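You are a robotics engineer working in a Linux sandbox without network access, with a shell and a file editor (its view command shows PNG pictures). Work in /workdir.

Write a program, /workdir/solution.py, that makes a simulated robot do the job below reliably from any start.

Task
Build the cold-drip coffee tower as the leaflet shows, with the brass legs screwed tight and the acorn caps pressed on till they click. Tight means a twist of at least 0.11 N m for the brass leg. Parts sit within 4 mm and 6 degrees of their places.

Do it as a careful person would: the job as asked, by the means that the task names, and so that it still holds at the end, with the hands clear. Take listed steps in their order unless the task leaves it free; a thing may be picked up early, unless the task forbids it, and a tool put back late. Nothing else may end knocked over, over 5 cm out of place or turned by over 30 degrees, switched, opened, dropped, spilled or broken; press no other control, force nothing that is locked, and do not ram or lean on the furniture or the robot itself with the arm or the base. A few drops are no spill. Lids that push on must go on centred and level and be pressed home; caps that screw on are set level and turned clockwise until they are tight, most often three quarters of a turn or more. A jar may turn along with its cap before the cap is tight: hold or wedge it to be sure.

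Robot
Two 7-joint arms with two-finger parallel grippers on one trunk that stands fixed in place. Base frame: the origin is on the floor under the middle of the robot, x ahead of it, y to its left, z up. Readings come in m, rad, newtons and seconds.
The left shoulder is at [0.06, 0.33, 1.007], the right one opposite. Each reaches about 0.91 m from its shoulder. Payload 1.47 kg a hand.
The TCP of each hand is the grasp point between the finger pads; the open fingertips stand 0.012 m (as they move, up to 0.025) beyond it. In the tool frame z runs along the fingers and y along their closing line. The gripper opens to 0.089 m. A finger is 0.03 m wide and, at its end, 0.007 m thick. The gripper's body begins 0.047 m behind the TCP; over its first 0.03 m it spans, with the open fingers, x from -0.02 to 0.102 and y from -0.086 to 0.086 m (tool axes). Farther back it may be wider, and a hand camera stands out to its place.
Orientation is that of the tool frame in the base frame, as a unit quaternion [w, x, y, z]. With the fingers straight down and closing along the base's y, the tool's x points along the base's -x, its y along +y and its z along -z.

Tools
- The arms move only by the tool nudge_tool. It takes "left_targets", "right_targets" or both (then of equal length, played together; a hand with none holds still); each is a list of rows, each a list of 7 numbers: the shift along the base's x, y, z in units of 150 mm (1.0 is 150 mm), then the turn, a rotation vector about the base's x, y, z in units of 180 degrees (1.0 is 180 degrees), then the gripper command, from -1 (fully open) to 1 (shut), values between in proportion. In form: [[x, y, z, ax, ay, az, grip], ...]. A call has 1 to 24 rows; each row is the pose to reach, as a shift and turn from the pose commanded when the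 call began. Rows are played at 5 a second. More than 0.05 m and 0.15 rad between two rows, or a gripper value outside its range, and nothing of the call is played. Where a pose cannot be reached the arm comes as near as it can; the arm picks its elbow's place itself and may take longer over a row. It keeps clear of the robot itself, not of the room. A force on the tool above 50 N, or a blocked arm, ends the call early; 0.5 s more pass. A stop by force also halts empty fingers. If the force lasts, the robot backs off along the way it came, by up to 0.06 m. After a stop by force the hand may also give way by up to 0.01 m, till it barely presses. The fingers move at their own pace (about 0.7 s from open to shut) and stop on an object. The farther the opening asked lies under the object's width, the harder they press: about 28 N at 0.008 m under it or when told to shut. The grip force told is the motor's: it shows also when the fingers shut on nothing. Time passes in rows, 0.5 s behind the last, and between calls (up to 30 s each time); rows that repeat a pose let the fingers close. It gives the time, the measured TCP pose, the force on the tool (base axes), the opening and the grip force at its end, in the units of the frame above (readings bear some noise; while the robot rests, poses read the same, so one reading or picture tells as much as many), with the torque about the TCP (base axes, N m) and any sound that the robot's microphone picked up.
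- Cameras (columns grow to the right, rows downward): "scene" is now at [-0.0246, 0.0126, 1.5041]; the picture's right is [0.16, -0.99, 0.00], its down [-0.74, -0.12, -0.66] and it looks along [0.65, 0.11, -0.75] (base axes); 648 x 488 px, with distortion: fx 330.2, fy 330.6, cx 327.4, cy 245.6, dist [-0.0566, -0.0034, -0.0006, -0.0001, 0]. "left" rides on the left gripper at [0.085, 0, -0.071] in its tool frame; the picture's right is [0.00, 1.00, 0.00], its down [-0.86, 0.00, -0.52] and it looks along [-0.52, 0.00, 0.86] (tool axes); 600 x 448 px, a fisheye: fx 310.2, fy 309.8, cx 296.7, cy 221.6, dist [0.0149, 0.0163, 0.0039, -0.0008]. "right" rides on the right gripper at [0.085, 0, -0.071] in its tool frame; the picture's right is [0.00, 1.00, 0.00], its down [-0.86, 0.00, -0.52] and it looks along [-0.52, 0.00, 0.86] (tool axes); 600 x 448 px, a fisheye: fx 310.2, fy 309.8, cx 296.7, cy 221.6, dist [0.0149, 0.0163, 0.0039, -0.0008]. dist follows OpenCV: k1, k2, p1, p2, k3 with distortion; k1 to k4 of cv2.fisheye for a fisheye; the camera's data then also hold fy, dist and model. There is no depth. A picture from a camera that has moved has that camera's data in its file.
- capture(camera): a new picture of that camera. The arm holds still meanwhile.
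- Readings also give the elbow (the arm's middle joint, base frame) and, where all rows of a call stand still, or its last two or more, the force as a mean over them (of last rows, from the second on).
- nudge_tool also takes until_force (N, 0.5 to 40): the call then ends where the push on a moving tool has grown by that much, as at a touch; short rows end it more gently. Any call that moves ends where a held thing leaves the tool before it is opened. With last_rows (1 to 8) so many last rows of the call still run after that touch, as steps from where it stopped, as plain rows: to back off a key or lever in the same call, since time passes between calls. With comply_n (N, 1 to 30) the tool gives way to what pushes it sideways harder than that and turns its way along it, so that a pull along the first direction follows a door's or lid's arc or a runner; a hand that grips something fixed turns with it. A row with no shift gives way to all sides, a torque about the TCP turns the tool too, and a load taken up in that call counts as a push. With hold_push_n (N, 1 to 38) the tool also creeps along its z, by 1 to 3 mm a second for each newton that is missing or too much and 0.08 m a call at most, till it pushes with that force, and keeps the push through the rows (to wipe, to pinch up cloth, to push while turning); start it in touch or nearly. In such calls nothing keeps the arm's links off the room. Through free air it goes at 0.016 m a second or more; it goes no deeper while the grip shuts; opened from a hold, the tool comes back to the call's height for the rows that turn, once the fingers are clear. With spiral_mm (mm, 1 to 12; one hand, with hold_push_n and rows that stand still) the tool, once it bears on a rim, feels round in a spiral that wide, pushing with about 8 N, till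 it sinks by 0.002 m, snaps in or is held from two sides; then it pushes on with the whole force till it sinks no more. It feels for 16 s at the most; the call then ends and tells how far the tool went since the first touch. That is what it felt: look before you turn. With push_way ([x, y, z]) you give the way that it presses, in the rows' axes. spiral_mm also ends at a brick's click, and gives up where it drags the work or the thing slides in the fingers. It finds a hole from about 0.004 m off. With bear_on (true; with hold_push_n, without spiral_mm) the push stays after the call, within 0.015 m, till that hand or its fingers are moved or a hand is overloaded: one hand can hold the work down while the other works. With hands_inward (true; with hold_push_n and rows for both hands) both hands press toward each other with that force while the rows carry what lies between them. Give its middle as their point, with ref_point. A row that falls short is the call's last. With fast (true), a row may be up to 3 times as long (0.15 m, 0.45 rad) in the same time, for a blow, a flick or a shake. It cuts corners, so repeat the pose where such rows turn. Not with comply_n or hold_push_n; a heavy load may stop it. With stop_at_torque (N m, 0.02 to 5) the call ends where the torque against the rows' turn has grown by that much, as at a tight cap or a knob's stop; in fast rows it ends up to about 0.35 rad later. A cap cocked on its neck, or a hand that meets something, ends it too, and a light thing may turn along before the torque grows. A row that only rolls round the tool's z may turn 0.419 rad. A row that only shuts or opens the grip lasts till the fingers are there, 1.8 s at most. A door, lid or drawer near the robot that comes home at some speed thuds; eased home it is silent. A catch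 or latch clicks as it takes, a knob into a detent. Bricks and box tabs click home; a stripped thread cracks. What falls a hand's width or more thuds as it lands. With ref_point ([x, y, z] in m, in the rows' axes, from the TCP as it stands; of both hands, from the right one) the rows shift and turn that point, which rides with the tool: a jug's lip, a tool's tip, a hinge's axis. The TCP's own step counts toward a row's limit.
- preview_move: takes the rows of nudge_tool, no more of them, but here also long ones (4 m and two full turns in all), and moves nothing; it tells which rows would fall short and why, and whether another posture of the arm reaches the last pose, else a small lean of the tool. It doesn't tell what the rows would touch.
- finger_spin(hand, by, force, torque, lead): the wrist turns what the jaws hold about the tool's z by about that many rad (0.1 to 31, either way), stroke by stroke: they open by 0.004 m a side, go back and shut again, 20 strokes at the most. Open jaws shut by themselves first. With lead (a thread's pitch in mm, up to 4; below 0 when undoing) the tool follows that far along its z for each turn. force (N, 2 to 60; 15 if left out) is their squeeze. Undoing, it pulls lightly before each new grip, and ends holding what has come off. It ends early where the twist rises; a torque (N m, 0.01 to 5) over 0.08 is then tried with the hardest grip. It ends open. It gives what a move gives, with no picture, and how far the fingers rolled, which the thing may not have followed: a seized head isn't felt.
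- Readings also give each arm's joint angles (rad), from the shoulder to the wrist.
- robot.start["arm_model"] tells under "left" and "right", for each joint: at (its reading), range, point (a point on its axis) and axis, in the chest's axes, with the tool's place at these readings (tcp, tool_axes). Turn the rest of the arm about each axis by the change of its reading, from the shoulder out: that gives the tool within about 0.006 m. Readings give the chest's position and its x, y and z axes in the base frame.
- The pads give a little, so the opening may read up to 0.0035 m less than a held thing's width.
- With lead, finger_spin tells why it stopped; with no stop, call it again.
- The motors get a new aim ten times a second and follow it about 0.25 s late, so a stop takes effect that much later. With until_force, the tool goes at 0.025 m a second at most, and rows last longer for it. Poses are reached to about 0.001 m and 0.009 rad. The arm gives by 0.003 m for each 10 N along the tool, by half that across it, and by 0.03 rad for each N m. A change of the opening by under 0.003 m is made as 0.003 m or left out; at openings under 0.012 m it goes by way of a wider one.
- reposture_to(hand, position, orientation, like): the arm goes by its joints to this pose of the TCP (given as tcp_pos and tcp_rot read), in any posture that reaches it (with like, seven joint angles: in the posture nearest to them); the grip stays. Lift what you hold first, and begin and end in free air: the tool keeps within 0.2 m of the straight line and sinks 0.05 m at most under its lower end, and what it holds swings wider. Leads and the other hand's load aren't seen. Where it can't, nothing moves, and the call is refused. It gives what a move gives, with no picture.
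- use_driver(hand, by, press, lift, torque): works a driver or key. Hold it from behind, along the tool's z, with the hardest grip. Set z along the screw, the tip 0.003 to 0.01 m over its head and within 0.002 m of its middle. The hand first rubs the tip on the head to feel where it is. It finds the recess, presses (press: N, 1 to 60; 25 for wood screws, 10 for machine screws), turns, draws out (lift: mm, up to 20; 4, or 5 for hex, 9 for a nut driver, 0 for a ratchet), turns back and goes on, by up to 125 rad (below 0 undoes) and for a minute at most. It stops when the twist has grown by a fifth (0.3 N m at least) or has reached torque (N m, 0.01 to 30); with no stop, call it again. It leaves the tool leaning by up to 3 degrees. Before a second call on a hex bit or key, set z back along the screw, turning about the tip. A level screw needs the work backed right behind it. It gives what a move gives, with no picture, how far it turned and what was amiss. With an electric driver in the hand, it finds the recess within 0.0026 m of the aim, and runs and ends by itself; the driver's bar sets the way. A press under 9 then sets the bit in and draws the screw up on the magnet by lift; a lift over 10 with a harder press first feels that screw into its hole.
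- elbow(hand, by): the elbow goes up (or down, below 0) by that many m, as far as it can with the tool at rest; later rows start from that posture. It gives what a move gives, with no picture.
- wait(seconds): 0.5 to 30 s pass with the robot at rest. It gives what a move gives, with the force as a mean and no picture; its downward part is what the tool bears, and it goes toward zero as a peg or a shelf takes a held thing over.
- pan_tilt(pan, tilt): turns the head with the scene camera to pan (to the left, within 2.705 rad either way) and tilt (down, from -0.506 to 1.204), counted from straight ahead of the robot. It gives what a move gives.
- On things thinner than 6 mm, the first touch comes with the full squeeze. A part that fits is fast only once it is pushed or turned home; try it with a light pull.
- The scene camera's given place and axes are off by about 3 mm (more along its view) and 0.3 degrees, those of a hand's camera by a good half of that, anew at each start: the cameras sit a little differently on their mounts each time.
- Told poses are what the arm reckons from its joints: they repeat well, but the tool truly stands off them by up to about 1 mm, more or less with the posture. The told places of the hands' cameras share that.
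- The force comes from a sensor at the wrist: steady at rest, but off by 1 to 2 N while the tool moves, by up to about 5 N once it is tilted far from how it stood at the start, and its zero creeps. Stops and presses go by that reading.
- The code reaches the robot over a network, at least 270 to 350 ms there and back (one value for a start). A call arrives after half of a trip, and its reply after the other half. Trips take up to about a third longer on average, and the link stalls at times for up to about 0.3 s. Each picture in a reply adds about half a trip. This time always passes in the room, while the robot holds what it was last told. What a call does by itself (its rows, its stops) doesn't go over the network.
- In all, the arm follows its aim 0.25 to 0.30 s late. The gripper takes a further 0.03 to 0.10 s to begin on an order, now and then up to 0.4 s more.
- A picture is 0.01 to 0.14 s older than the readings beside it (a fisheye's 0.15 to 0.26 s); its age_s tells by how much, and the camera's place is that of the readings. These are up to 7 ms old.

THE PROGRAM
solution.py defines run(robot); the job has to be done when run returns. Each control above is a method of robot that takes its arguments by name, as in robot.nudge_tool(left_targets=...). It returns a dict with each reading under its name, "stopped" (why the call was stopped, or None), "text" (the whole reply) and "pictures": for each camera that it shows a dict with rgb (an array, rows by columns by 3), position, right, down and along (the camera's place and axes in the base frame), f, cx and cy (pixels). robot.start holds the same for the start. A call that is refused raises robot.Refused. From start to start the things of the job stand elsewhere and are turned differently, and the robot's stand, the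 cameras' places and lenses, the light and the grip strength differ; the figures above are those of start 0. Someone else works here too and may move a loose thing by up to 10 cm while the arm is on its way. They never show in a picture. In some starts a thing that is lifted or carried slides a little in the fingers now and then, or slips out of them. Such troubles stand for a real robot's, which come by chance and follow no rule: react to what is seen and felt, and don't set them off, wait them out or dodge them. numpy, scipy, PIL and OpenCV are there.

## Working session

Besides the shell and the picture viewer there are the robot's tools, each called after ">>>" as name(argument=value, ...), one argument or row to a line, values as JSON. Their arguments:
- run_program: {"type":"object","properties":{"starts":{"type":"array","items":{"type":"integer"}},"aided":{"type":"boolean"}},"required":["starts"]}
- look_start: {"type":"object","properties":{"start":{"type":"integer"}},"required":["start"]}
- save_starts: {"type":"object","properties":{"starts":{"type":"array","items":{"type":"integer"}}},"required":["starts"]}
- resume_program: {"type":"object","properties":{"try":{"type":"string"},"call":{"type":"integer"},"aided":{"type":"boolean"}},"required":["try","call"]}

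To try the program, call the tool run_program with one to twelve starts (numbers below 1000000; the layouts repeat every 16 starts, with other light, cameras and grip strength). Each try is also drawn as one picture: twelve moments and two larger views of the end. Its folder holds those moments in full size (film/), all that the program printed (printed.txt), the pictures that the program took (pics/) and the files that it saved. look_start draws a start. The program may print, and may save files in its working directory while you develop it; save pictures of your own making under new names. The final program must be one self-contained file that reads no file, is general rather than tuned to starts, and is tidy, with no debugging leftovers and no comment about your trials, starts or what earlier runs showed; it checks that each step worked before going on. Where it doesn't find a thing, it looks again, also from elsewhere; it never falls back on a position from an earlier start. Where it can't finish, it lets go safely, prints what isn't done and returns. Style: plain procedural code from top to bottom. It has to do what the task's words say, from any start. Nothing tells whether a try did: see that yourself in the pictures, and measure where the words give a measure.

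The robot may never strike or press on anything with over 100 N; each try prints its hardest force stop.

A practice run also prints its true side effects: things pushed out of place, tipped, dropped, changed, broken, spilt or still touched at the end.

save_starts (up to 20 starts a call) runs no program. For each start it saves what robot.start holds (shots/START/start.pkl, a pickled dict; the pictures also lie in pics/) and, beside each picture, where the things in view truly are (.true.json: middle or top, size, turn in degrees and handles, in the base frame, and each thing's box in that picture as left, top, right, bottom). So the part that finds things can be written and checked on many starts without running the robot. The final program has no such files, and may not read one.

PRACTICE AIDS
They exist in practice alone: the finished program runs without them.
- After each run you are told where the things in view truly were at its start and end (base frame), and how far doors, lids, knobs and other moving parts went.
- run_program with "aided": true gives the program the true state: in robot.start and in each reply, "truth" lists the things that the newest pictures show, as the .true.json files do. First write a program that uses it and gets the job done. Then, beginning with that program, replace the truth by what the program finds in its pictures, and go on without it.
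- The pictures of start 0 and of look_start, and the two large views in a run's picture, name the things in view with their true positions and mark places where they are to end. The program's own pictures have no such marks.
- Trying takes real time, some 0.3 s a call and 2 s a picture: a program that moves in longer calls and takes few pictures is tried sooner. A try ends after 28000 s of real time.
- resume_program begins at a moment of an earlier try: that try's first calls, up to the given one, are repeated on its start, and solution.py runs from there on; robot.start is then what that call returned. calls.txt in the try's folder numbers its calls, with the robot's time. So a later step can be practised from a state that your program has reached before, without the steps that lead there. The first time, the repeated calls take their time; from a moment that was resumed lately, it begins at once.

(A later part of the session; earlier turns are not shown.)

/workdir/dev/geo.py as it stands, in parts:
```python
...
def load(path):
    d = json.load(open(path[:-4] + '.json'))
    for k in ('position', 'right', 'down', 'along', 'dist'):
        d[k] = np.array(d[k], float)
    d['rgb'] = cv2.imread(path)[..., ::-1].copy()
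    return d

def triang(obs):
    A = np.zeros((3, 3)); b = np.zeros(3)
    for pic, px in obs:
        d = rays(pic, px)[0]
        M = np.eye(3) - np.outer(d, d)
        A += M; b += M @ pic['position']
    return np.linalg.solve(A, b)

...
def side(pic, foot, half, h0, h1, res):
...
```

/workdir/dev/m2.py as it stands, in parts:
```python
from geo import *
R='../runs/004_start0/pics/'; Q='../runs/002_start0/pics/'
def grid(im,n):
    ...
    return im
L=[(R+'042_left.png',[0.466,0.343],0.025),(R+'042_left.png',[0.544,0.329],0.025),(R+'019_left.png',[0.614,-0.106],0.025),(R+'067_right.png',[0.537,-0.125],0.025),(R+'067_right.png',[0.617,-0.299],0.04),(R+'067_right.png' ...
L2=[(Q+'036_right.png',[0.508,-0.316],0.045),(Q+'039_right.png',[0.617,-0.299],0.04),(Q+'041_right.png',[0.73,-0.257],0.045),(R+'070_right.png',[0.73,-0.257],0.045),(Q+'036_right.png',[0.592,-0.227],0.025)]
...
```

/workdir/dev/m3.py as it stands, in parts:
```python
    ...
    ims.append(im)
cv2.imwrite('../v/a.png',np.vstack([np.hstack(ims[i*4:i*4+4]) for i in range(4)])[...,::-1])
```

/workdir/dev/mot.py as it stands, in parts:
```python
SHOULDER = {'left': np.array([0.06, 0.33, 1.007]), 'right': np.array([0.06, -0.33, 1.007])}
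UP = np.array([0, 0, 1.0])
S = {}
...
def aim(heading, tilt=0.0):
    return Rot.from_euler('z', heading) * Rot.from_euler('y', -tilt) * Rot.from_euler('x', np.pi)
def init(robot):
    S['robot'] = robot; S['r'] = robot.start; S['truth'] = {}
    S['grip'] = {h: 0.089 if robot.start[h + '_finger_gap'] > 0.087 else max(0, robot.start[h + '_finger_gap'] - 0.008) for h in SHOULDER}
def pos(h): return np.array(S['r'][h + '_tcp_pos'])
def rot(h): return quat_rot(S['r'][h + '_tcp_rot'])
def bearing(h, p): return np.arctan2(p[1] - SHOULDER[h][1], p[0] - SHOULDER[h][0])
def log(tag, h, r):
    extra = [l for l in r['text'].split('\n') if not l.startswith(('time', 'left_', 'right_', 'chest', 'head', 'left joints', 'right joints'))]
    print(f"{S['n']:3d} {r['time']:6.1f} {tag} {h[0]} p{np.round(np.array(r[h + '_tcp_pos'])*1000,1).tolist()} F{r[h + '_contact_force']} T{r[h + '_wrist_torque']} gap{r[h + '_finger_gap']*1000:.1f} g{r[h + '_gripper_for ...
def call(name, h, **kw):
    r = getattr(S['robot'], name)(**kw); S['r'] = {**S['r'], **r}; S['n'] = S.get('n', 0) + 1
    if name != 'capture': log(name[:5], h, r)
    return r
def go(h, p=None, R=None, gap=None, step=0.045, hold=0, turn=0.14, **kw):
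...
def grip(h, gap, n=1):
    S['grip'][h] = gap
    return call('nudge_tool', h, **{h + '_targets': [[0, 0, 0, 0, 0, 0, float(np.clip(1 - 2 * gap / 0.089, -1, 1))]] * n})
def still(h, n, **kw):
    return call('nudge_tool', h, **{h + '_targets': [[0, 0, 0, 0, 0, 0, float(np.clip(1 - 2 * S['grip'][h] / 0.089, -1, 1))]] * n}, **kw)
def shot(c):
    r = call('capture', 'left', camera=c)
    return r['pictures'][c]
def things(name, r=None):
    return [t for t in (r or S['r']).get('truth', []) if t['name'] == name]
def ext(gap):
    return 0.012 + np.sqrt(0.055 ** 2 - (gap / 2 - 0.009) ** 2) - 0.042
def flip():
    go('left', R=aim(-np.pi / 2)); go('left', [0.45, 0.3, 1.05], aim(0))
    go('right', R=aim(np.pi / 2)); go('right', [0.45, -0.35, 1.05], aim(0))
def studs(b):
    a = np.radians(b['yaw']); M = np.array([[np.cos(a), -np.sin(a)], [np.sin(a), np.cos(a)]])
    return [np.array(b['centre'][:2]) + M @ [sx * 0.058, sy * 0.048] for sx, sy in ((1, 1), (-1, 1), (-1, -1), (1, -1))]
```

>>> run_program(
  starts=[0],
  aided=true,
)

```text
start 0: the program ran to its end; ended at 156 s after 39 calls; force stops 1, the hardest at 50 N; side effects: none; picture: runs/006_start0/film.png
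truly, at the start (base frame, m): coffee tower base middle [0.63, 0.106, 0.77], turned -114.0 degrees; wide-hole shelf middle [0.526, 0.47, 0.785], turned -100.0 degrees; narrow-hole shelf middle [0.688, 0.442, 0.785], turned -100.0 degrees; black post middle [0.459, -0.145, 0.819], turned -76.0 degrees; black post middle [0.537, -0.125, 0.819], turned -76.0 degrees; black post middle [0.614, -0.106, 0.819], turned -76.0 degrees; black post middle [0.692, -0.086, 0.819], turned -76.0 degrees; cold brew carafe middle [0.508, -0.316, 0.801], turned -76.0 degrees; grounds cup middle [0.617, -0.299, 0.795], turned -76.0 degrees; stem filter middle [0.592, -0.227, 0.802], turned 55.0 degrees; drip tank middle [0.73, -0.257, 0.811], turned -76.0 degrees; drip tank lid middle [0.669, -0.168, 0.777], turned -76.0 degrees; brass leg middle [0.466, 0.343, 0.832], turned -100.0 degrees; brass leg middle [0.544, 0.329, 0.832], turned -100.0 degrees; brass leg middle [0.623, 0.315, 0.832], turned -100.0 degrees; brass leg middle [0.702, 0.302, 0.832], turned -100.0 degrees
truly, at the end (base frame, m): coffee tower base middle [0.602, 0.11, 0.77], turned -113.0 degrees; wide-hole shelf middle [0.526, 0.47, 0.785], turned -100.0 degrees; narrow-hole shelf middle [0.688, 0.442, 0.785], turned -100.0 degrees; black post middle [0.459, -0.145, 0.819], turned -76.0 degrees; black post middle [0.537, -0.125, 0.819], turned -76.0 degrees; black post middle [0.614, -0.106, 0.819], turned -76.0 degrees; black post middle [0.692, -0.086, 0.819], turned -76.0 degrees; cold brew carafe middle [0.508, -0.316, 0.801], turned -76.0 degrees; grounds cup middle [0.617, -0.299, 0.795], turned -76.0 degrees; stem filter middle [0.592, -0.227, 0.802], turned 55.0 degrees; drip tank middle [0.73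, -0.257, 0.811], turned -76.0 degrees; drip tank lid middle [0.669, -0.168, 0.777], turned -76.0 degrees; brass leg middle [0.669, 0.144, 0.85], turned -59.0 degrees; brass leg middle [0.544, 0.329, 0.832], turned -100.0 degrees; brass leg middle [0.623, 0.315, 0.832], turned -100.0 degrees; brass leg middle [0.702, 0.302, 0.832], turned -100.0 degrees
rass leg', 'centre': [0.623, 0.315, 0.832], 'size': [0.018, 0.018, 0.142], 'yaw': -100.0, 'tilt': 0, 'foot_top_z': [0.761, 0.903]}, {'name': 'brass leg', 'centre': [0.702, 0.302, 0.832], 'size': [0.018, 0.018, 0.142], 'yaw': -100.0, 'tilt': 0, 'foot_top_z': [0.761, 0.903]}]
 34  104.4 finge l p[667.5, 143.6, 888.3] F[0.0, 0.1, -0.1] T[-0.01, -0.01, 0.0] gap26.7 g0.0 J[-0.1, 0.7, 0.5, 1.4, -0.4, 1.1, -2.4]  ['stops so far: 1, the hardest at 50 N', 'fingers rolled: 12.008', 'strokes: 5']
[{'name': 'brass leg', 'centre': [0.669, 0.144, 0.852], 'size': [0.018, 0.018, 0.142], 'yaw': -91.0, 'tilt': 0, 'foot_top_z': [0.781, 0.923]}, {'name': 'brass leg', 'centre': [0.544, 0.329, 0.832], 'size': [0.018, 0.018, 0.142], 'yaw': -100.0, 'tilt': 0, 'foot_top_z': [0.761, 0.903]}, {'name': 'brass leg', 'centre': [0.623, 0.315, 0.832], 'size': [0.018, 0.018, 0.142], 'yaw': -100.0, 'tilt': 0, 'foot_top_z': [0.761, 0.903]}, {'name': 'brass leg', 'centre': [0.702, 0.302, 0.832], 'size': [0.018, 0.018, 0.142], 'yaw': -100.0, 'tilt': 0, 'foot_top_z': [0.761, 0.903]}] [{'name': 'coffee tower base', 'centre': [0.602, 0.11, 0.77], 'size': [0.17, 0.15, 0.031], 'yaw': -113.0, 'tilt': 0, 'foot_top_z': [0.755, 0.786]}]
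 36  152.4 finge l p[669.0, 143.9, 887.5] F[0.0, 0.0, -0.1] T[0.01, 0.0, -0.01] gap27.6 g0.0 J[-0.0, 0.7, 0.4, 1.4, -0.3, 1.1, -1.9]  ['stops so far: 1, the hardest at 50 N', 'fingers rolled: 12.008', 'strokes: 5']
[{'name': 'brass leg', 'centre': [0.669, 0.144, 0.85], 'size': [0.018, 0.018, 0.142], 'yaw': -59.0, 'tilt': 0, 'foot_top_z': [0.779, 0.921]}, {'name': 'brass leg', 'centre': [0.544, 0.329, 0.832], 'size': [0.018, 0.018, 0.142], 'yaw': -100.0, 'tilt': 0, 'foot_top_z': [0.761, 0.903]}, {'name': 'brass leg', 'centre': [0.623, 0.315, 0.832], 'size': [0.018, 0.018, 0.142], 'yaw': -100.0, 'tilt': 0, 'foot_top_z': [0.761, 0.903]}, {'name': 'brass leg', 'centre': [0.702, 0.302, 0.832], 'size': [0.018, 0.018, 0.142], 'yaw': -100.0, 'tilt': 0, 'foot_top_z': [0.761, 0.903]}] [{'name': 'coffee tower base', 'centre': [0.602, 0.11, 0.77], 'size': [0.17, 0.15, 0.031], 'yaw': -113.0, 'tilt': 0, 'foot_top_z': [0.755, 0.786]}]
 38  154.1 nudge l p[669.0, 143.9, 887.5] F[-0.1, -0.2, -0.1] T[0.03, -0.01, -0.01] gap39.6 g0.1 J[-0.0, 0.7, 0.4, 1.4, -0.3, 1.1, -1.9]  ['stops so far: 1, the hardest at 50 N']
 39  155.7 nudge l p[668.7, 143.8, 988.1] F[-0.4, 0.0, 0.2] T[0.01, -0.06, -0.02] gap39.6 g0.1 J[0.0, 0.6, 0.4, 1.2, -0.3, 1.4, -1.9]  ['stops so far: 1, the hardest at 50 N']
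```

```bash
cd /workdir; cat $(ls -d runs/* | tail -1)/printed.txt | head -22| cut -c1-330
```

```text
  1    3.1 nudge l p[425.8, 179.6, 1054.5] F[0.0, 0.1, -0.2] T[-0.01, -0.01, 0.01] gap88.8 g0.0 J[0.5, -0.3, -0.1, 2.1, -0.0, 1.3, -1.2]  
  2    6.3 nudge l p[449.9, 299.7, 1049.5] F[-0.3, 0.1, -0.1] T[-0.01, -0.06, 0.0] gap88.8 g0.0 J[0.2, -0.3, -0.1, 2.1, -0.0, 1.3, 0.1]  
  3    9.6 nudge r p[342.6, -189.3, 1105.6] F[-0.6, -0.5, 0.0] T[0.06, -0.08, 0.0] gap88.8 g0.1 J[0.7, -0.5, -0.2, 2.1, -0.1, 1.5, -1.0]  
  4   12.8 nudge r p[450.1, -350.4, 1049.8] F[-0.1, 0.1, 0.3] T[0.0, -0.01, 0.01] gap88.8 g0.1 J[0.3, -0.3, -0.3, 2.1, -0.1, 1.3, 0.0]  
  6   15.3 nudge l p[629.9, 105.4, 1001.1] F[-0.2, -0.1, 0.2] T[0.01, -0.06, 0.01] gap44.8 g0.0 J[0.3, 0.5, 0.1, 1.3, -0.0, 1.4, 0.0]  
  7   17.6 nudge l p[630.3, 106.9, 811.0] F[-0.1, -0.1, -0.1] T[0.01, -0.04, 0.0] gap44.8 g0.0 J[0.3, 0.6, 0.1, 1.6, -0.1, 0.9, 0.0]  
  8   19.8 nudge l p[629.7, 106.3, 803.3] F[-0.3, 0.0, 0.5] T[0.0, -0.04, 0.01] gap44.8 g0.2 J[0.3, 0.7, 0.1, 1.6, -0.1, 0.9, 0.0] stopped in row 7 (left hand): the force on the tool changed by as much as was asked; the commanded pose now lies on the row's line, as far along as the tool got ["stopped in row 7 (left hand): the fo
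  9   21.3 nudge l p[629.8, 106.4, 803.3] F[-0.3, 0.0, 0.2] T[0.01, -0.03, 0.01] gap44.8 g0.0 J[0.3, 0.7, 0.1, 1.6, -0.1, 0.9, 0.0]  
 10   25.8 nudge l p[571.4, 84.1, 803.7] F[11.4, 0.3, 17.9] T[-0.22, 0.16, -0.36] gap42.0 g8.0 J[0.4, 0.5, 0.1, 1.9, -0.1, 0.8, 0.1]  
 11   26.7 nudge l p[570.5, 82.8, 803.0] F[-0.1, 0.8, 1.5] T[0.09, -0.03, -0.02] gap46.8 g1.6 J[0.4, 0.5, 0.1, 1.8, -0.1, 0.8, 0.1] stopped in row 1 (left hand): the force on the tool passed its limit at 50 N (the readings are from after the stop); the commanded pose is now the measured one ['stops so far: 1, the hardest at 50 N
 12   28.5 nudge l p[570.3, 83.1, 1002.8] F[-0.1, 0.0, -0.8] T[0.0, -0.03, 0.02] gap44.8 g0.1 J[0.4, 0.3, 0.1, 1.6, -0.0, 1.3, 0.1]  ['stops so far: 1, the hardest at 50 N']
{'name': 'coffee tower base', 'centre': [0.603, 0.109, 0.77], 'size': [0.17, 0.15, 0.031], 'yaw': -114.0, 'tilt': 0, 'foot_top_z': [0.755, 0.786]}
 14   32.0 nudge l p[467.1, 341.8, 980.1] F[0.0, -0.2, -0.2] T[0.03, 0.0, 0.0] gap39.6 g0.0 J[0.1, -0.2, -0.1, 2.2, -0.0, 1.1, 0.0]  ['stops so far: 1, the hardest at 50 N']
 15   34.6 nudge l p[465.4, 343.5, 866.3] F[-0.1, -0.1, -0.1] T[0.02, -0.02, 0.0] gap39.6 g0.0 J[0.1, -0.1, -0.1, 2.4, -0.0, 0.8, 0.0]  ['stops so far: 1, the hardest at 50 N']
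 17   36.5 nudge l p[465.2, 343.5, 866.2] F[0.0, -1.4, 0.0] T[-0.1, -0.03, 0.0] gap17.6 g28.0 J[0.1, -0.1, -0.1, 2.4, -0.0, 0.8, 0.0]  ['stops so far: 1, the hardest at 50 N']
 18   37.9 nudge l p[465.2, 343.6, 866.2] F[-0.2, -1.7, 0.0] T[-0.11, -0.03, 0.0] gap17.6 g27.4 J[0.1, -0.1, -0.1, 2.4, -0.0, 0.8, 0.0]  ['stops so far: 1, the hardest at 50 N']
 19   40.1 nudge l p[465.9, 343.3, 929.8] F[0.0, -0.2, -1.3] T[0.04, 0.0, 0.0] gap17.6 g28.1 J[0.1, -0.2, -0.1, 2.3, -0.0, 1.0, 0.0]  ['stops so far: 1, the hardest at 50 N']
 20   41.6 nudge l p[466.0, 343.4, 929.7] F[0.0, -0.1, -1.1] T[0.03, 0.0, 0.0] gap17.6 g27.7 J[0.1, -0.2, -0.1, 2.3, -0.0, 1.0, 0.0]  ['stops so far: 1, the hardest at 50 N']
 22   43.5 nudge l p[466.1, 342.7, 1030.1] F[0.2, 0.0, -1.3] T[0.0, 0.03, 0.01] gap17.6 g27.9 J[0.1, -0.2, -0.1, 2.1, -0.0, 1.3, 0.0]  ['stops so far: 1, the hardest at 50 N']
 23   46.5 nudge l p[670.1, 143.2, 1030.5] F[0.0, 0.0, -1.3] T[0.01, 0.0, 0.0] gap17.6 g28.0 J[0.3, 0.6, 0.1, 1.0, -0.0, 1.5, 0.0]  ['stops so far: 1, the hardest at 50 N']
 24   49.1 nudge l p[670.7, 142.2, 911.1] F[0.1, -0.2, -1.2] T[0.03, -0.01, 0.0] gap17.6 g28.0 J[0.3, 0.6, 0.1, 1.3, -0.0, 1.2, 0.0]  ['stops so far: 1, the hardest at 50 N']
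 26   51.0 nudge l p[670.1, 142.9, 894.9] F[-0.2, 0.0, -1.1] T[0.01, -0.02, 0.01] gap17.6 g27.7 J[0.3, 0.6, 0.1, 1.3, -0.0, 1.2, 0.0]  ['stops so far: 1, the hardest at 50 N']
```

```bash
cd /workdir; cat runs/006_start0/printed.txt | sed -n 23,29p | cut -c1-700;  grep "^ 11" runs/006_start0/printed.txt | cut -c 300-; python3 -c "
import cv2,glob,numpy as np
fs=sorted(glob.glob('runs/006_start0/pics/*_left.png'))[1:]
print(fs)
ims=[cv2.imread(f) for f in fs]
ims=[cv2.resize(ims[i][130:448,140:460],None,fx=1.4,fy=1.4) for i in (1,2,3,4,5,6,7,8)]
cv2.imwrite('v/a.png',np.vstack([np.hstack(ims[i*4:i*4+4]) for i in range(2)]))
"
```

```text
 28   53.8 nudge l p[670.4, 142.0, 888.6] F[-1.0, 0.2, -0.3] T[-0.05, 0.14, -0.01] gap17.6 g27.8 J[0.3, 0.6, 0.1, 1.4, -0.0, 1.1, 0.0] stopped in row 7 (left hand): the force on the tool changed by as much as was asked; the commanded pose now lies on the row's line, as far along as the tool got ['stops so far: 1, the hardest at 50 N', "stopped in row 7 (left hand): the force on the tool changed by as much as was asked; the commanded pose now lies on the row's line, as far along as the tool got"]
 29   55.2 nudge l p[670.4, 142.0, 888.6] F[-0.6, 0.1, 0.0] T[-0.06, 0.08, -0.01] gap17.6 g28.3 J[0.3, 0.6, 0.1, 1.4, -0.0, 1.1, 0.0]  ['stops so far: 1, the hardest at 50 N']
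 31   62.0 nudge l p[668.3, 143.3, 888.5] F[-3.6, 1.4, 1.3] T[-0.01, -0.02, 0.01] gap17.6 g27.4 J[0.3, 0.6, 0.1, 1.4, -0.0, 1.1, 0.0] stopped in row 3 (left hand): it sank and bears again, or is held from two sides; the commanded pose is now the measured one ['the left tool went since the first touch: [-0.002, 0.0012, -0.0001]', 'stops so far: 1, the hardest at 50 N', 'stopped in row 3 (left hand): it sank and bears again, or is held from two sides; the commanded pose is now the measured one']
 32   63.4 nudge l p[668.3, 143.3, 888.5] F[-3.8, 1.6, 1.4] T[-0.04, -0.02, 0.0] gap17.6 g27.7 J[0.3, 0.6, 0.1, 1.4, -0.0, 1.1, 0.0]  ['stops so far: 1, the hardest at 50 N']
[{'name': 'brass leg', 'centre': [0.669, 0.144, 0.854], 'size': [0.018, 0.018, 0.142], 'yaw': -120.0, 'tilt': 0, 'foot_top_z': [0.783, 0.925]}, {'name': 'brass leg', 'centre': [0.544, 0.329, 0.832], 'size': [0.018, 0.018, 0.142], 'yaw': -100.0, 'tilt': 0, 'foot_top_z': [0.761, 0.903]}, {'name': 'brass leg', 'centre': [0.623, 0.315, 0.832], 'size': [0.018, 0.018, 0.142], 'yaw': -100.0, 'tilt': 0, 'foot_top_z': [0.761, 0.903]}, {'name': 'brass leg', 'centre': [0.702, 0.302, 0.832], 'size': [0.018, 0.018, 0.142], 'yaw': -100.0, 'tilt': 0, 'foot_top_z': [0.761, 0.903]}]
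 34  104.4 finge l p[667.5, 143.6, 888.3] F[0.0, 0.1, -0.1] T[-0.01, -0.01, 0.0] gap26.7 g0.0 J[-0.1, 0.7, 0.5, 1.4, -0.4, 1.1, -2.4]  ['stops so far: 1, the hardest at 50 N', 'fingers rolled: 12.008', 'strokes: 5']
[{'name': 'brass leg', 'centre': [0.669, 0.144, 0.852], 'size': [0.018, 0.018, 0.142], 'yaw': -91.0, 'tilt': 0, 'foot_top_z': [0.781, 0.923]}, {'name': 'brass leg', 'centre': [0.544, 0.329, 0.832], 'size': [0.018, 0.018, 0.142], 'yaw': -100.0, 'tilt': 0, 'foot_top_z': [0.761, 0.903]}, {'name': 'brass leg', 'centre': [0.623, 0.315, 0.832], 'size': [0.018, 0.018, 0.142], 'yaw': -100.0, 'tilt': 0, 'foot_top_z': [0.761, 0.903]}, {'name': 'brass leg', 'centre': [0.702, 0.302, 0.832], 'size': [0.018, 0.018, 0.142], 'yaw': -100.0, 'tilt': 0, 'foot_top_z': [0.761, 0.903]}] [{'name': 'coffee tower base', 'centre': [0.602, 0.11, 0.77], 'size': [0.17, 0.15, 0.031], 'yaw': -113.0, 'tilt': 0, 'foot_top_z
 so far: 1, the hardest at 50 N', 'stopped in row 1 (left hand): the force on the tool passed its limit at 50 N (the readings are from after the stop); the commanded pose is now the measured one']
['runs/006_start0/pics/017_left.png', 'runs/006_start0/pics/021_left.png', 'runs/006_start0/pics/027_left.png', 'runs/006_start0/pics/033_left.png', 'runs/006_start0/pics/035_left.png', 'runs/006_start0/pics/039_left.png', 'runs/006_start0/pics/043_left.png', 'runs/006_start0/pics/046_left.png', 'runs/006_start0/pics/049_left.png']
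```

View /workdir/v/a.png

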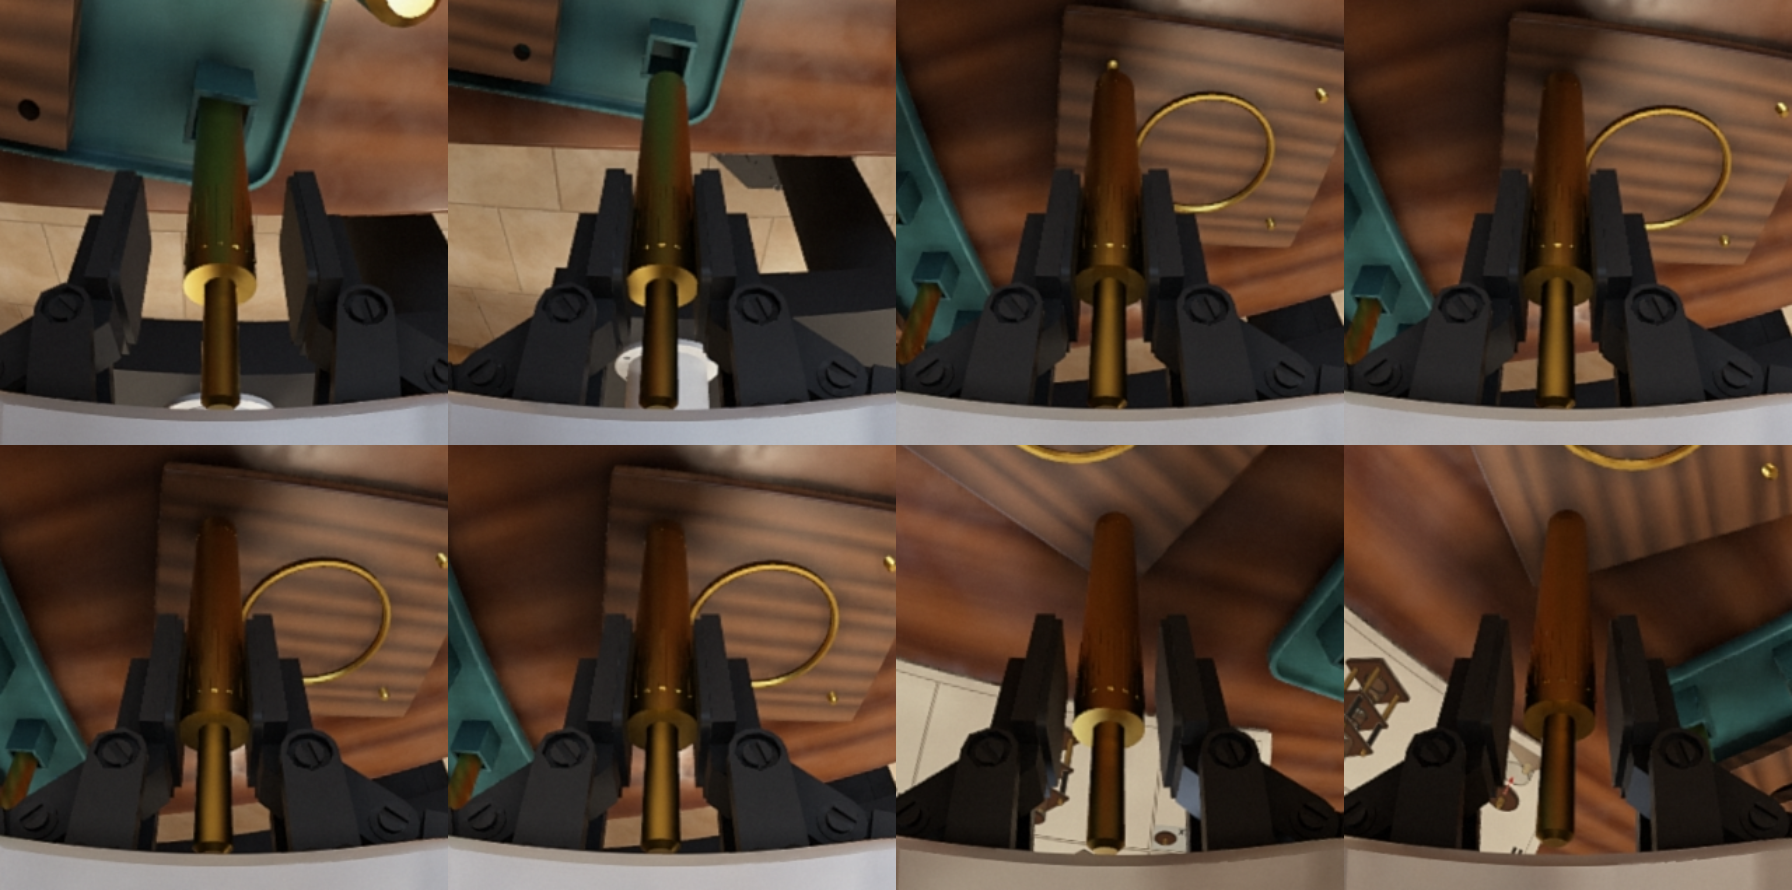

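```bash
cd /workdir; python3 - <<'E'
s=open('dev/mot.py').read()
s=s.replace("'left joints', 'right joints'))]","'left joints', 'right joints', 'stops so far', 'stopped'))]").replace("r['stopped'] or '', extra","(r['stopped'] or '').replace('; the commanded pose', ' |')[:150], extra")
s=s.replace("def ext(gap)","def tr(*names):\n    for t in S['r'].get('truth', []):\n        if any(n in t['name'] for n in names): print('      ', t['name'], t['centre'][:2], t['foot_top_z'], 'yaw', t['yaw'], 'tilt', t['tilt'])\ndef ext(gap)")
open('dev/mot.py','w').write(s)
E
cat dev/geo.py dev/mot.py > solution.py; cat >> solution.py <<'E'
def run(robot):
    init(robot); h='left'
    call('finger_spin', h, hand=h, by=25, force=15, torque=0.16, lead=1.0)
    shot(h); tr('leg','base')
    call('finger_spin', h, hand=h, by=2, force=15, torque=0.16, lead=1.0)
    shot(h); tr('leg','base')
    grip(h,0.0); still(h,3)
    for i in range(3):
        go(h,R=Rot.from_rotvec([0,0,-0.2])*rot(h),turn=0.015,stop_at_torque=0.16,hold=2); still(h,3)
        shot(h); tr('leg','base')
    grip(h, 0.04)
    go(h, pos(h) + [0, 0, 0.1])
    shot(h); b=things('coffee tower base')[0]; c=np.array(b['centre'][:2]); R=aim(np.radians(-23))
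    go(h,[*c,0.98],R,gap=0.089)
    go(h,[*c,0.93],R,gap=0.089)
    shot(h)
E
```

```text
(no output)
```

>>> resume_program(
  try="006_start0",
  call=36,
  aided=true,
)

```text
start 0: the program ran to its end; ended at 198 s after 21 calls; force stops 1, the hardest at 50 N; side effects: none; picture: runs/007_start0/film.png
truly, at the start (base frame, m): coffee tower base middle [0.63, 0.106, 0.77], turned -114.0 degrees; wide-hole shelf middle [0.526, 0.47, 0.785], turned -100.0 degrees; narrow-hole shelf middle [0.688, 0.442, 0.785], turned -100.0 degrees; black post middle [0.459, -0.145, 0.819], turned -76.0 degrees; black post middle [0.537, -0.125, 0.819], turned -76.0 degrees; black post middle [0.614, -0.106, 0.819], turned -76.0 degrees; black post middle [0.692, -0.086, 0.819], turned -76.0 degrees; cold brew carafe middle [0.508, -0.316, 0.801], turned -76.0 degrees; grounds cup middle [0.617, -0.299, 0.795], turned -76.0 degrees; stem filter middle [0.592, -0.227, 0.802], turned 55.0 degrees; drip tank middle [0.73, -0.257, 0.811], turned -76.0 degrees; drip tank lid middle [0.669, -0.168, 0.777], turned -76.0 degrees; brass leg middle [0.466, 0.343, 0.832], turned -100.0 degrees; brass leg middle [0.544, 0.329, 0.832], turned -100.0 degrees; brass leg middle [0.623, 0.315, 0.832], turned -100.0 degrees; brass leg middle [0.702, 0.302, 0.832], turned -100.0 degrees
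truly, at the end (base frame, m): coffee tower base middle [0.602, 0.11, 0.77], turned -113.0 degrees; wide-hole shelf middle [0.526, 0.47, 0.785], turned -100.0 degrees; narrow-hole shelf middle [0.688, 0.442, 0.785], turned -100.0 degrees; black post middle [0.459, -0.145, 0.819], turned -76.0 degrees; black post middle [0.537, -0.125, 0.819], turned -76.0 degrees; black post middle [0.614, -0.106, 0.819], turned -76.0 degrees; black post middle [0.692, -0.086, 0.819], turned -76.0 degrees; cold brew carafe middle [0.508, -0.316, 0.801], turned -76.0 degrees; grounds cup middle [0.617, -0.299, 0.795], turned -76.0 degrees; stem filter middle [0.592, -0.227, 0.802], turned 55.0 degrees; drip tank middle [0.73, -0.257, 0.811], turned -76.0 degrees; drip tank lid middle [0.669, -0.168, 0.777], turned -76.0 degrees; brass leg middle [0.669, 0.144, 0.85], turned -116.0 degrees; brass leg middle [0.544, 0.329, 0.832], turned -100.0 degrees; brass leg middle [0.623, 0.315, 0.832], turned -100.0 degrees; brass leg middle [0.702, 0.302, 0.832], turned -100.0 degrees
pped in row 3 (left hand): the torque grew by the amount asked | is now the measured one 
  8  182.8 nudge l p[668.4, 143.7, 887.7] F[0.1, 0.1, -0.2] T[0.01, -0.03, -0.16] gap17.6 g27.3 J[0.0, 0.7, 0.4, 1.4, -0.3, 1.1, -1.8]  
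       coffee tower base [0.602, 0.11] [0.755, 0.786] yaw -113.0 tilt 0
       brass leg [0.669, 0.144] [0.779, 0.921] yaw -115.0 tilt 0
       brass leg [0.544, 0.329] [0.761, 0.903] yaw -100.0 tilt 0
       brass leg [0.623, 0.315] [0.761, 0.903] yaw -100.0 tilt 0
       brass leg [0.702, 0.302] [0.761, 0.903] yaw -100.0 tilt 0
 10  184.6 nudge l p[668.4, 143.7, 887.7] F[-0.1, 0.0, -0.2] T[0.02, -0.04, -0.07] gap17.6 g27.8 J[0.0, 0.7, 0.4, 1.4, -0.3, 1.1, -1.8] stopped in row 3 (left hand): the torque grew by the amount asked | is now the measured one 
 11  186.0 nudge l p[668.4, 143.7, 887.7] F[0.0, -0.1, -0.2] T[0.04, -0.01, -0.05] gap17.6 g28.1 J[0.0, 0.7, 0.4, 1.4, -0.3, 1.1, -1.8]  
       coffee tower base [0.602, 0.11] [0.755, 0.786] yaw -113.0 tilt 0
       brass leg [0.669, 0.144] [0.779, 0.921] yaw -116.0 tilt 0
       brass leg [0.544, 0.329] [0.761, 0.903] yaw -100.0 tilt 0
       brass leg [0.623, 0.315] [0.761, 0.903] yaw -100.0 tilt 0
       brass leg [0.702, 0.302] [0.761, 0.903] yaw -100.0 tilt 0
 13  187.8 nudge l p[668.4, 143.7, 887.7] F[-0.3, 0.2, -0.3] T[0.0, -0.05, -0.15] gap17.6 g27.9 J[0.0, 0.7, 0.4, 1.4, -0.3, 1.1, -1.8] stopped in row 3 (left hand): the torque grew by the amount asked | is now the measured one 
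 14  189.2 nudge l p[668.4, 143.7, 887.7] F[-0.2, 0.1, -0.3] T[0.01, -0.05, -0.11] gap17.6 g28.4 J[0.0, 0.7, 0.4, 1.4, -0.3, 1.1, -1.8]  
       coffee tower base [0.602, 0.11] [0.755, 0.786] yaw -113.0 tilt 0
       brass leg [0.669, 0.144] [0.779, 0.921] yaw -116.0 tilt 0
       brass leg [0.544, 0.329] [0.761, 0.903] yaw -100.0 tilt 0
       brass leg [0.623, 0.315] [0.761, 0.903] yaw -100.0 tilt 0
       brass leg [0.702, 0.302] [0.761, 0.903] yaw -100.0 tilt 0
 16  190.9 nudge l p[668.4, 143.7, 887.7] F[-0.3, 0.2, -0.3] T[-0.02, -0.04, 0.0] gap39.6 g0.1 J[0.0, 0.7, 0.4, 1.4, -0.3, 1.1, -1.8]  
 17  192.3 nudge l p[667.5, 143.6, 987.3] F[-0.1, 0.0, -0.5] T[0.0, -0.02, -0.01] gap39.6 g0.0 J[0.0, 0.6, 0.4, 1.2, -0.3, 1.4, -1.8]  
 19  196.4 nudge l p[603.3, 110.0, 980.4] F[-0.2, -0.2, -0.3] T[0.02, -0.04, -0.01] gap88.3 g0.1 J[0.2, 0.4, 0.2, 1.5, -0.1, 1.3, 0.0]  
 20  197.7 nudge l p[601.8, 110.4, 929.6] F[-0.2, -0.2, -0.2] T[0.03, -0.04, 0.0] gap88.3 g0.0 J[0.2, 0.4, 0.2, 1.6, -0.1, 1.1, 0.0]
```

```bash
cd /workdir; cat $(ls -d runs/* | tail -1)/printed.txt | grep -v -E "leg \[0.(544|623|702)" | cut -c1-400
```

```text
  1  165.6 finge l p[668.2, 143.8, 887.7] F[-0.2, -0.1, -0.2] T[0.03, -0.03, 0.0] gap27.6 g0.1 J[0.0, 0.7, 0.4, 1.4, -0.3, 1.1, -1.8] the twist at the wrist rose to the torque asked for ['fingers rolled: 0.716', 'strokes: 2']
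       coffee tower base [0.602, 0.11] [0.755, 0.786] yaw -113.0 tilt 0
       brass leg [0.669, 0.144] [0.779, 0.921] yaw -112.0 tilt 0
  3  177.0 finge l p[668.3, 143.7, 887.7] F[-0.3, 0.1, -0.1] T[-0.01, -0.04, 0.0] gap27.6 g0.0 J[0.0, 0.7, 0.4, 1.4, -0.3, 1.1, -1.8] the twist at the wrist rose to the torque asked for ['fingers rolled: 0.017', 'strokes: 2']
       coffee tower base [0.602, 0.11] [0.755, 0.786] yaw -113.0 tilt 0
       brass leg [0.669, 0.144] [0.779, 0.921] yaw -115.0 tilt 0
  5  178.7 nudge l p[668.3, 143.7, 887.7] F[-0.3, 0.0, -0.2] T[-0.01, -0.06, 0.01] gap17.6 g27.7 J[0.0, 0.7, 0.4, 1.4, -0.3, 1.1, -1.8]  
  6  180.1 nudge l p[668.3, 143.7, 887.7] F[-0.2, 0.0, -0.3] T[0.0, -0.05, -0.01] gap17.6 g27.6 J[0.0, 0.7, 0.4, 1.4, -0.3, 1.1, -1.8]  
  7  181.4 nudge l p[668.4, 143.7, 887.7] F[-0.1, 0.2, -0.2] T[0.0, -0.03, -0.16] gap17.6 g28.4 J[0.0, 0.7, 0.4, 1.4, -0.3, 1.1, -1.8] stopped in row 3 (left hand): the torque grew by the amount asked | is now the measured one 
  8  182.8 nudge l p[668.4, 143.7, 887.7] F[0.1, 0.1, -0.2] T[0.01, -0.03, -0.16] gap17.6 g27.3 J[0.0, 0.7, 0.4, 1.4, -0.3, 1.1, -1.8]  
       coffee tower base [0.602, 0.11] [0.755, 0.786] yaw -113.0 tilt 0
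       brass leg [0.669, 0.144] [0.779, 0.921] yaw -115.0 tilt 0
 10  184.6 nudge l p[668.4, 143.7, 887.7] F[-0.1, 0.0, -0.2] T[0.02, -0.04, -0.07] gap17.6 g27.8 J[0.0, 0.7, 0.4, 1.4, -0.3, 1.1, -1.8] stopped in row 3 (left hand): the torque grew by the amount asked | is now the measured one 
 11  186.0 nudge l p[668.4, 143.7, 887.7] F[0.0, -0.1, -0.2] T[0.04, -0.01, -0.05] gap17.6 g28.1 J[0.0, 0.7, 0.4, 1.4, -0.3, 1.1, -1.8]  
       coffee tower base [0.602, 0.11] [0.755, 0.786] yaw -113.0 tilt 0
       brass leg [0.669, 0.144] [0.779, 0.921] yaw -116.0 tilt 0
 13  187.8 nudge l p[668.4, 143.7, 887.7] F[-0.3, 0.2, -0.3] T[0.0, -0.05, -0.15] gap17.6 g27.9 J[0.0, 0.7, 0.4, 1.4, -0.3, 1.1, -1.8] stopped in row 3 (left hand): the torque grew by the amount asked | is now the measured one 
 14  189.2 nudge l p[668.4, 143.7, 887.7] F[-0.2, 0.1, -0.3] T[0.01, -0.05, -0.11] gap17.6 g28.4 J[0.0, 0.7, 0.4, 1.4, -0.3, 1.1, -1.8]  
       coffee tower base [0.602, 0.11] [0.755, 0.786] yaw -113.0 tilt 0
       brass leg [0.669, 0.144] [0.779, 0.921] yaw -116.0 tilt 0
 16  190.9 nudge l p[668.4, 143.7, 887.7] F[-0.3, 0.2, -0.3] T[-0.02, -0.04, 0.0] gap39.6 g0.1 J[0.0, 0.7, 0.4, 1.4, -0.3, 1.1, -1.8]  
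 17  192.3 nudge l p[667.5, 143.6, 987.3] F[-0.1, 0.0, -0.5] T[0.0, -0.02, -0.01] gap39.6 g0.0 J[0.0, 0.6, 0.4, 1.2, -0.3, 1.4, -1.8]  
 19  196.4 nudge l p[603.3, 110.0, 980.4] F[-0.2, -0.2, -0.3] T[0.02, -0.04, -0.01] gap88.3 g0.1 J[0.2, 0.4, 0.2, 1.5, -0.1, 1.3, 0.0]  
 20  197.7 nudge l p[601.8, 110.4, 929.6] F[-0.2, -0.2, -0.2] T[0.03, -0.04, 0.0] gap88.3 g0.0 J[0.2, 0.4, 0.2, 1.6, -0.1, 1.1, 0.0]  
```

```bash
cd /workdir/dev; cat > m4.py <<'E'
from geo import *
R='../runs/004_start0/pics/'; Q='../runs/002_start0/pics/'
a=load(R+'063_right.png');b=load(R+'065_right.png');c=load(R+'067_right.png')
f=lambda x,y:(599-x,447-y)
A=[(340,193),(357,261),(373,325),(385,383)];B=[(334,154),(359,247),(380,337),(396,412)];C=[(370,147),(380,209),(386,258),(390,297)]
P=[triang([(a,f(*u)),(b,f(*v)),(c,f(*w))]) for u,v,w in zip(A,B,C)]
print(np.round(P,4))
def grid(im,n):
    im=im.copy(); h,w=im.shape[:2]
    for x in range(w//2%n,w,n): im[::5,x]=(0,255,255) if x!=w//2 else (255,0,0)
    for k,y in enumerate(range(h-1,0,-n)):
        im[y,::5]=(0,255,255)
        cv2.putText(im,str(745+5*k),(0,y-2),0,0.35,(255,255,255))
    return im
d=load('../runs/004_start0/pics/019_left.png')
ims=[grid(side(p,[*P[i][:2],0],0.018,0.745,0.795,0.000125),40) for p,i in ((c,1),(c,2),(c,3),(b,3),(d,3))]
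cv2.imwrite('../v/a.png',np.hstack(ims)[...,::-1])
E
python3 m4.py
```

```text
[[ 0.4566 -0.1947  0.7692]
 [ 0.5039 -0.1826  0.7698]
 [ 0.551  -0.1702  0.7685]
 [ 0.5992 -0.1576  0.7669]]
```

View /workdir/v/a.png

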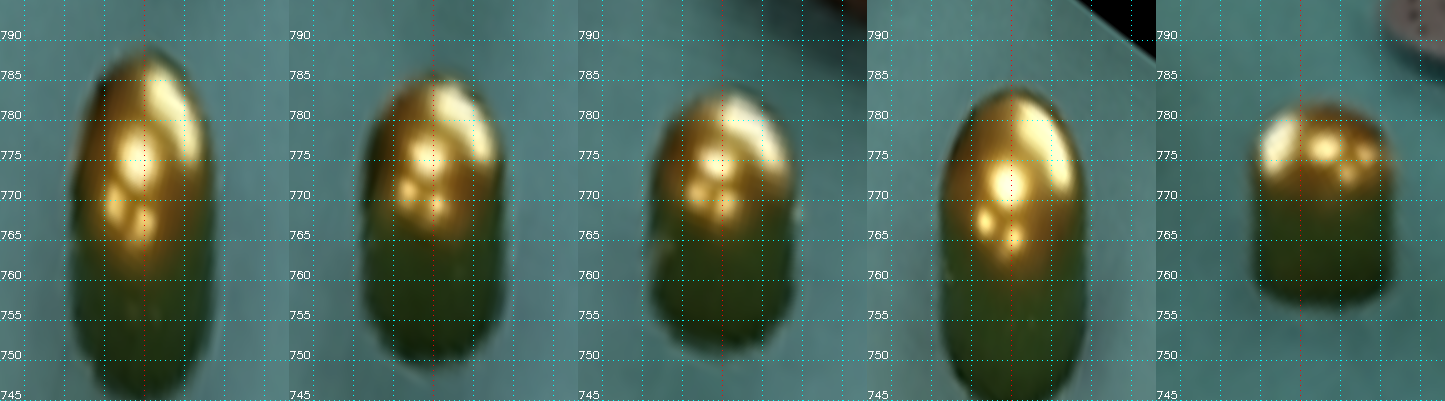

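```bash
cd /workdir; cat > dev/mech.py <<'E'
def wrist(h, p, heading, tilt):
    z = aim(heading, tilt).apply(UP); v = SHOULDER[h] - (np.array(p) - 0.247 * z)
    a = v @ z
    return np.hypot(a, np.linalg.norm(v - a * z) - 0.076)
def lean(h, *poses):
    for t in np.arange(0, 0.9, 0.02):
        if all(wrist(h, p, bearing(h, p) if hd is None else hd, t) < 0.628 for p, hd in poses): return t
    return 0.9
def low(gap, t): return ext(gap) * np.cos(t) + 0.015 * np.sin(t)
def xy(t): return np.array(t['centre'][:2])
def trim(h, p, R):
    go(h, p, R, hold=2)
    if np.linalg.norm(pos(h) - p) > 0.0004: go(h, p, R, hold=2)
def pick(h, c, z, R, gap, top, safe, squeeze=0.0):
    go(h, [*c, safe], R, gap=gap)
    go(h, [*c, top], R, hold=2); shot(h)
    trim(h, [*c, z], R); shot(h)
    grip(h, squeeze); still(h, 2)
    go(h, [*c, z + 0.04], step=0.01, hold=2); shot(h)
    go(h, [*c, safe])
def lower(h, c, z, R, safe, gapz=0.03, push=None, name=''):
    go(h, [*c, safe], R)
    trim(h, [*c, z + gapz], R); shot(h)
    r = go(h, [*c, z - 0.004], R, step=0.002, until_force=4)
    still(h, 3); print('   height over seat', round((pos(h)[2] - z) * 1000, 1))
    if pos(h)[2] > z + 0.003:
        shot(h); tr(name)
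        still(h, 3, hold_push_n=8, spiral_mm=4, push_way=[0, 0, -1])
        still(h, 3); print('   height over seat', round((pos(h)[2] - z) * 1000, 1))
        if pos(h)[2] > z + 0.003:
            go(h, [*pos(h)[:2], z - 0.004], step=0.002, until_force=6)
            still(h, 3); print('   height over seat', round((pos(h)[2] - z) * 1000, 1))
def leave(h, gap, safe, name):
    grip(h, gap); go(h, pos(h) + [0, 0, 0.05], step=0.02, hold=2); shot(h); tr(name); go(h, [*pos(h)[:2], safe])
def park(h):
    p = [0.42, 0.42 if h == 'left' else -0.42, 1.1]; go(h, p, aim(bearing(h, p)))
def tower():
    shot('scene'); b = things('coffee tower base')[0]
    s = np.array(studs(b)); L = [xy(l) for l in things('brass leg')]
    L = [min(L, key=lambda l: np.linalg.norm(l - q)) for q in s]
    yaw = np.radians(b['yaw'])
    if all(np.linalg.norm(l - q) < 0.004 for l, q in zip(L, s)):
        L = np.array(L); a, c = s - s.mean(0), L - L.mean(0)
        yaw += np.arctan2((a[:, 0] * c[:, 1] - a[:, 1] * c[:, 0]).sum(), (a * c).sum())
        b = dict(centre=L.mean(0), yaw=np.degrees(yaw))
    return xy(b), yaw, studs(b)
def wrap(a, per=2 * np.pi): return (a + per / 2) % per - per / 2
def st_drag(to):
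    h = 'left'; c, yaw, _ = tower(); R = aim(bearing(h, c))
    go(h, [*c, 1.0], R, gap=0.089, hold=2); shot(h); go(h, [*c, 0.88], R, hold=2); shot(h)
    trim(h, [*c, 0.805], R); shot(h)
    go(h, [*c, 0.7825 + 0.012], R, step=0.002, until_force=3)
    grip(h, 0.079); still(h, 3); shot(h)
    go(h, [*to, pos(h)[2]], step=0.01, hold=3)
    leave(h, 0.089, 1.03, 'base')
def st_legs():
    h = 'left'; c, yaw, st = tower()
    legs = sorted([xy(l) for l in things('brass leg') if l['foot_top_z'][0] < 0.77], key=lambda p: p[0])
    st = sorted(st, key=lambda s: -np.linalg.norm(s - SHOULDER[h][:2]))
    for i, (l, s) in enumerate(zip(legs, st)):
        t = 0.35 if i == 3 else 0
        pick(h, l, 0.866, aim(bearing(h, l), t), 0.04, 0.95, 1.04)
        if t:
            lower(h, legs[0], 0.866, aim(bearing(h, legs[0]), t), 1.04, 0.04, name='leg'); leave(h, 0.04, 1.0, 'leg')
            l = min([xy(k) for k in things('brass leg')], key=lambda k: np.linalg.norm(k - legs[0]))
            pick(h, l, 0.866, aim(bearing(h, l)), 0.04, 0.95, 1.04)
        lower(h, s, 0.866 + 0.022, aim(bearing(h, s)), 1.04)
        call('finger_spin', h, hand=h, by=30, force=15, torque=0.16, lead=1.0)
        shot(h); tr('base')
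        grip(h, 0.0); still(h, 4)
        for tq in ((0.2,), (0.2, 0.2), (0.25,), (0.2,))[i]:
            go(h, R=Rot.from_rotvec([0, 0, -0.2]) * rot(h), turn=0.01, stop_at_torque=tq); still(h, 4)
        leave(h, 0.04, 1.04, 'leg'); tr('base')
    park(h)
def st_carafe():
    h = 'right'; c, yaw, _ = tower(); p = xy(things('cold brew carafe')[0])
    hd = bearing(h, c) + wrap(yaw - bearing(h, c), np.pi / 2)
    t = lean(h, ([*c, 1.02], hd), ([*p, 0.85], None)); print('tilt', t)
    z = 0.820 + low(0.054, t)
    pick(h, p, z, aim(bearing(h, p), t), 0.075, 0.93, 1.03)
    lower(h, c, z + 0.018, aim(hd, t), 1.03, 0.02, name='carafe'); leave(h, 0.07, 1.03, 'carafe'); park(h)
def st_shelf(name, chord, seat, pin):
    h = 'left'; c, yaw, _ = tower(); s = things(name)[0]; p = xy(s)
    n0 = wrap(np.radians(s['yaw']) + np.pi / 2, np.pi)
    n1 = bearing(h, c) + wrap(yaw + np.pi / 2 - bearing(h, c), np.pi)
    side = -np.pi / 2 if n1 - bearing(h, c) > 0 else np.pi / 2
    off = (0.065 + chord) / 2; w = 0.065 - chord
    z = 0.780 + ext(w); safe = z + seat + pin + 0.04 - 0.779
    pick(h, p - off * np.array([np.cos(n0), np.sin(n0)]), z, aim(n0 + side), w + 0.011, 0.89, safe)
    lower(h, c - off * np.array([np.cos(n1), np.sin(n1)]), z + seat - 0.779, aim(n1 + side), safe, pin + 0.008, name=name)
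    leave(h, w + 0.009, safe + 0.03, name); park(h)
def st_simple(name, p, c, tip, width, rise, gapz, safe, top, opening, push=0):
    h = 'right'
    t = lean(h, ([*c, safe], None), ([*p, 0.85], None)); print(name, 'tilt', t)
    z = tip + low(width, t)
    pick(h, p, z, aim(bearing(h, p), t), opening, top, safe)
    lower(h, c, z + rise, aim(bearing(h, c), t), safe, gapz, name=name)
    if push:
        for f in push:
            go(h, pos(h) - [0, 0, 0.02], step=0.001, until_force=f); still(h, 3); print('   height over seat', round((pos(h)[2] - z - rise) * 1000, 1))
    leave(h, opening, safe, name)
def one(name):
    c, yaw, st = tower(); return xy(things(name)[0]), c
def st_cup():
    p, c = one('grounds cup'); st_simple('cup', p, c, 0.803, 0.05, 0.122, 0.035, 1.04, 0.92, 0.07); park('right')
def st_filter():
    p, c = one('stem filter'); st_simple('filter', p, c, 0.832, 0.013, 0.125, 0.08, 1.09, 0.92, 0.035); park('right')
def st_posts():
    c, yaw, st = tower()
    P = sorted([xy(l) for l in things('black post') if l['foot_top_z'][0] < 0.77], key=lambda p: p[0])
    st = sorted(st, key=lambda s: -np.linalg.norm(s - SHOULDER['right'][:2]))
    for p, s in zip(P, st): st_simple('post', p, s, 0.825, 0.018, 0.14, 0.03, 1.13, 0.93, 0.04)
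    park('right')
def st_caps():
    c, yaw, st = tower()
    P = np.array([[0.4566, -0.1947], [0.5039, -0.1826], [0.551, -0.1702], [0.5992, -0.1576]])
    st = sorted(st, key=lambda s: -np.linalg.norm(s - SHOULDER['right'][:2]))
    for p, s in zip(P, st): st_simple('post', p, s, 0.763, 0.018, 0.246 + 0.007, 0.015, 1.09, 0.86, 0.036, push=(20, 15))
    park('right')
def st_tank():
    p, c = one('drip tank'); st_simple('tank', p, c, 0.828, 0.072, 0.228, 0.03, 1.14, 0.94, 0.089); park('right')
def st_lid():
    p, c = one('drip tank lid'); st_simple('lid', p, c, 0.779, 0.017, 0.322, 0.02, 1.17, 0.87, 0.04); park('right')
E
cat dev/geo.py dev/mot.py dev/mech.py > solution.py; cat >> solution.py <<'E'
def run(robot):
    init(robot); flip(); park('right'); park('left')
    st_drag([0.56,0.08]); park('left')
    st_legs(); st_carafe(); st_shelf('wide-hole shelf',0.0212,0.889,0.032)
    st_cup(); st_filter(); st_posts()
    shot('scene'); tr('')
    print('.'*2500)
E
```

```text
(no output)
```

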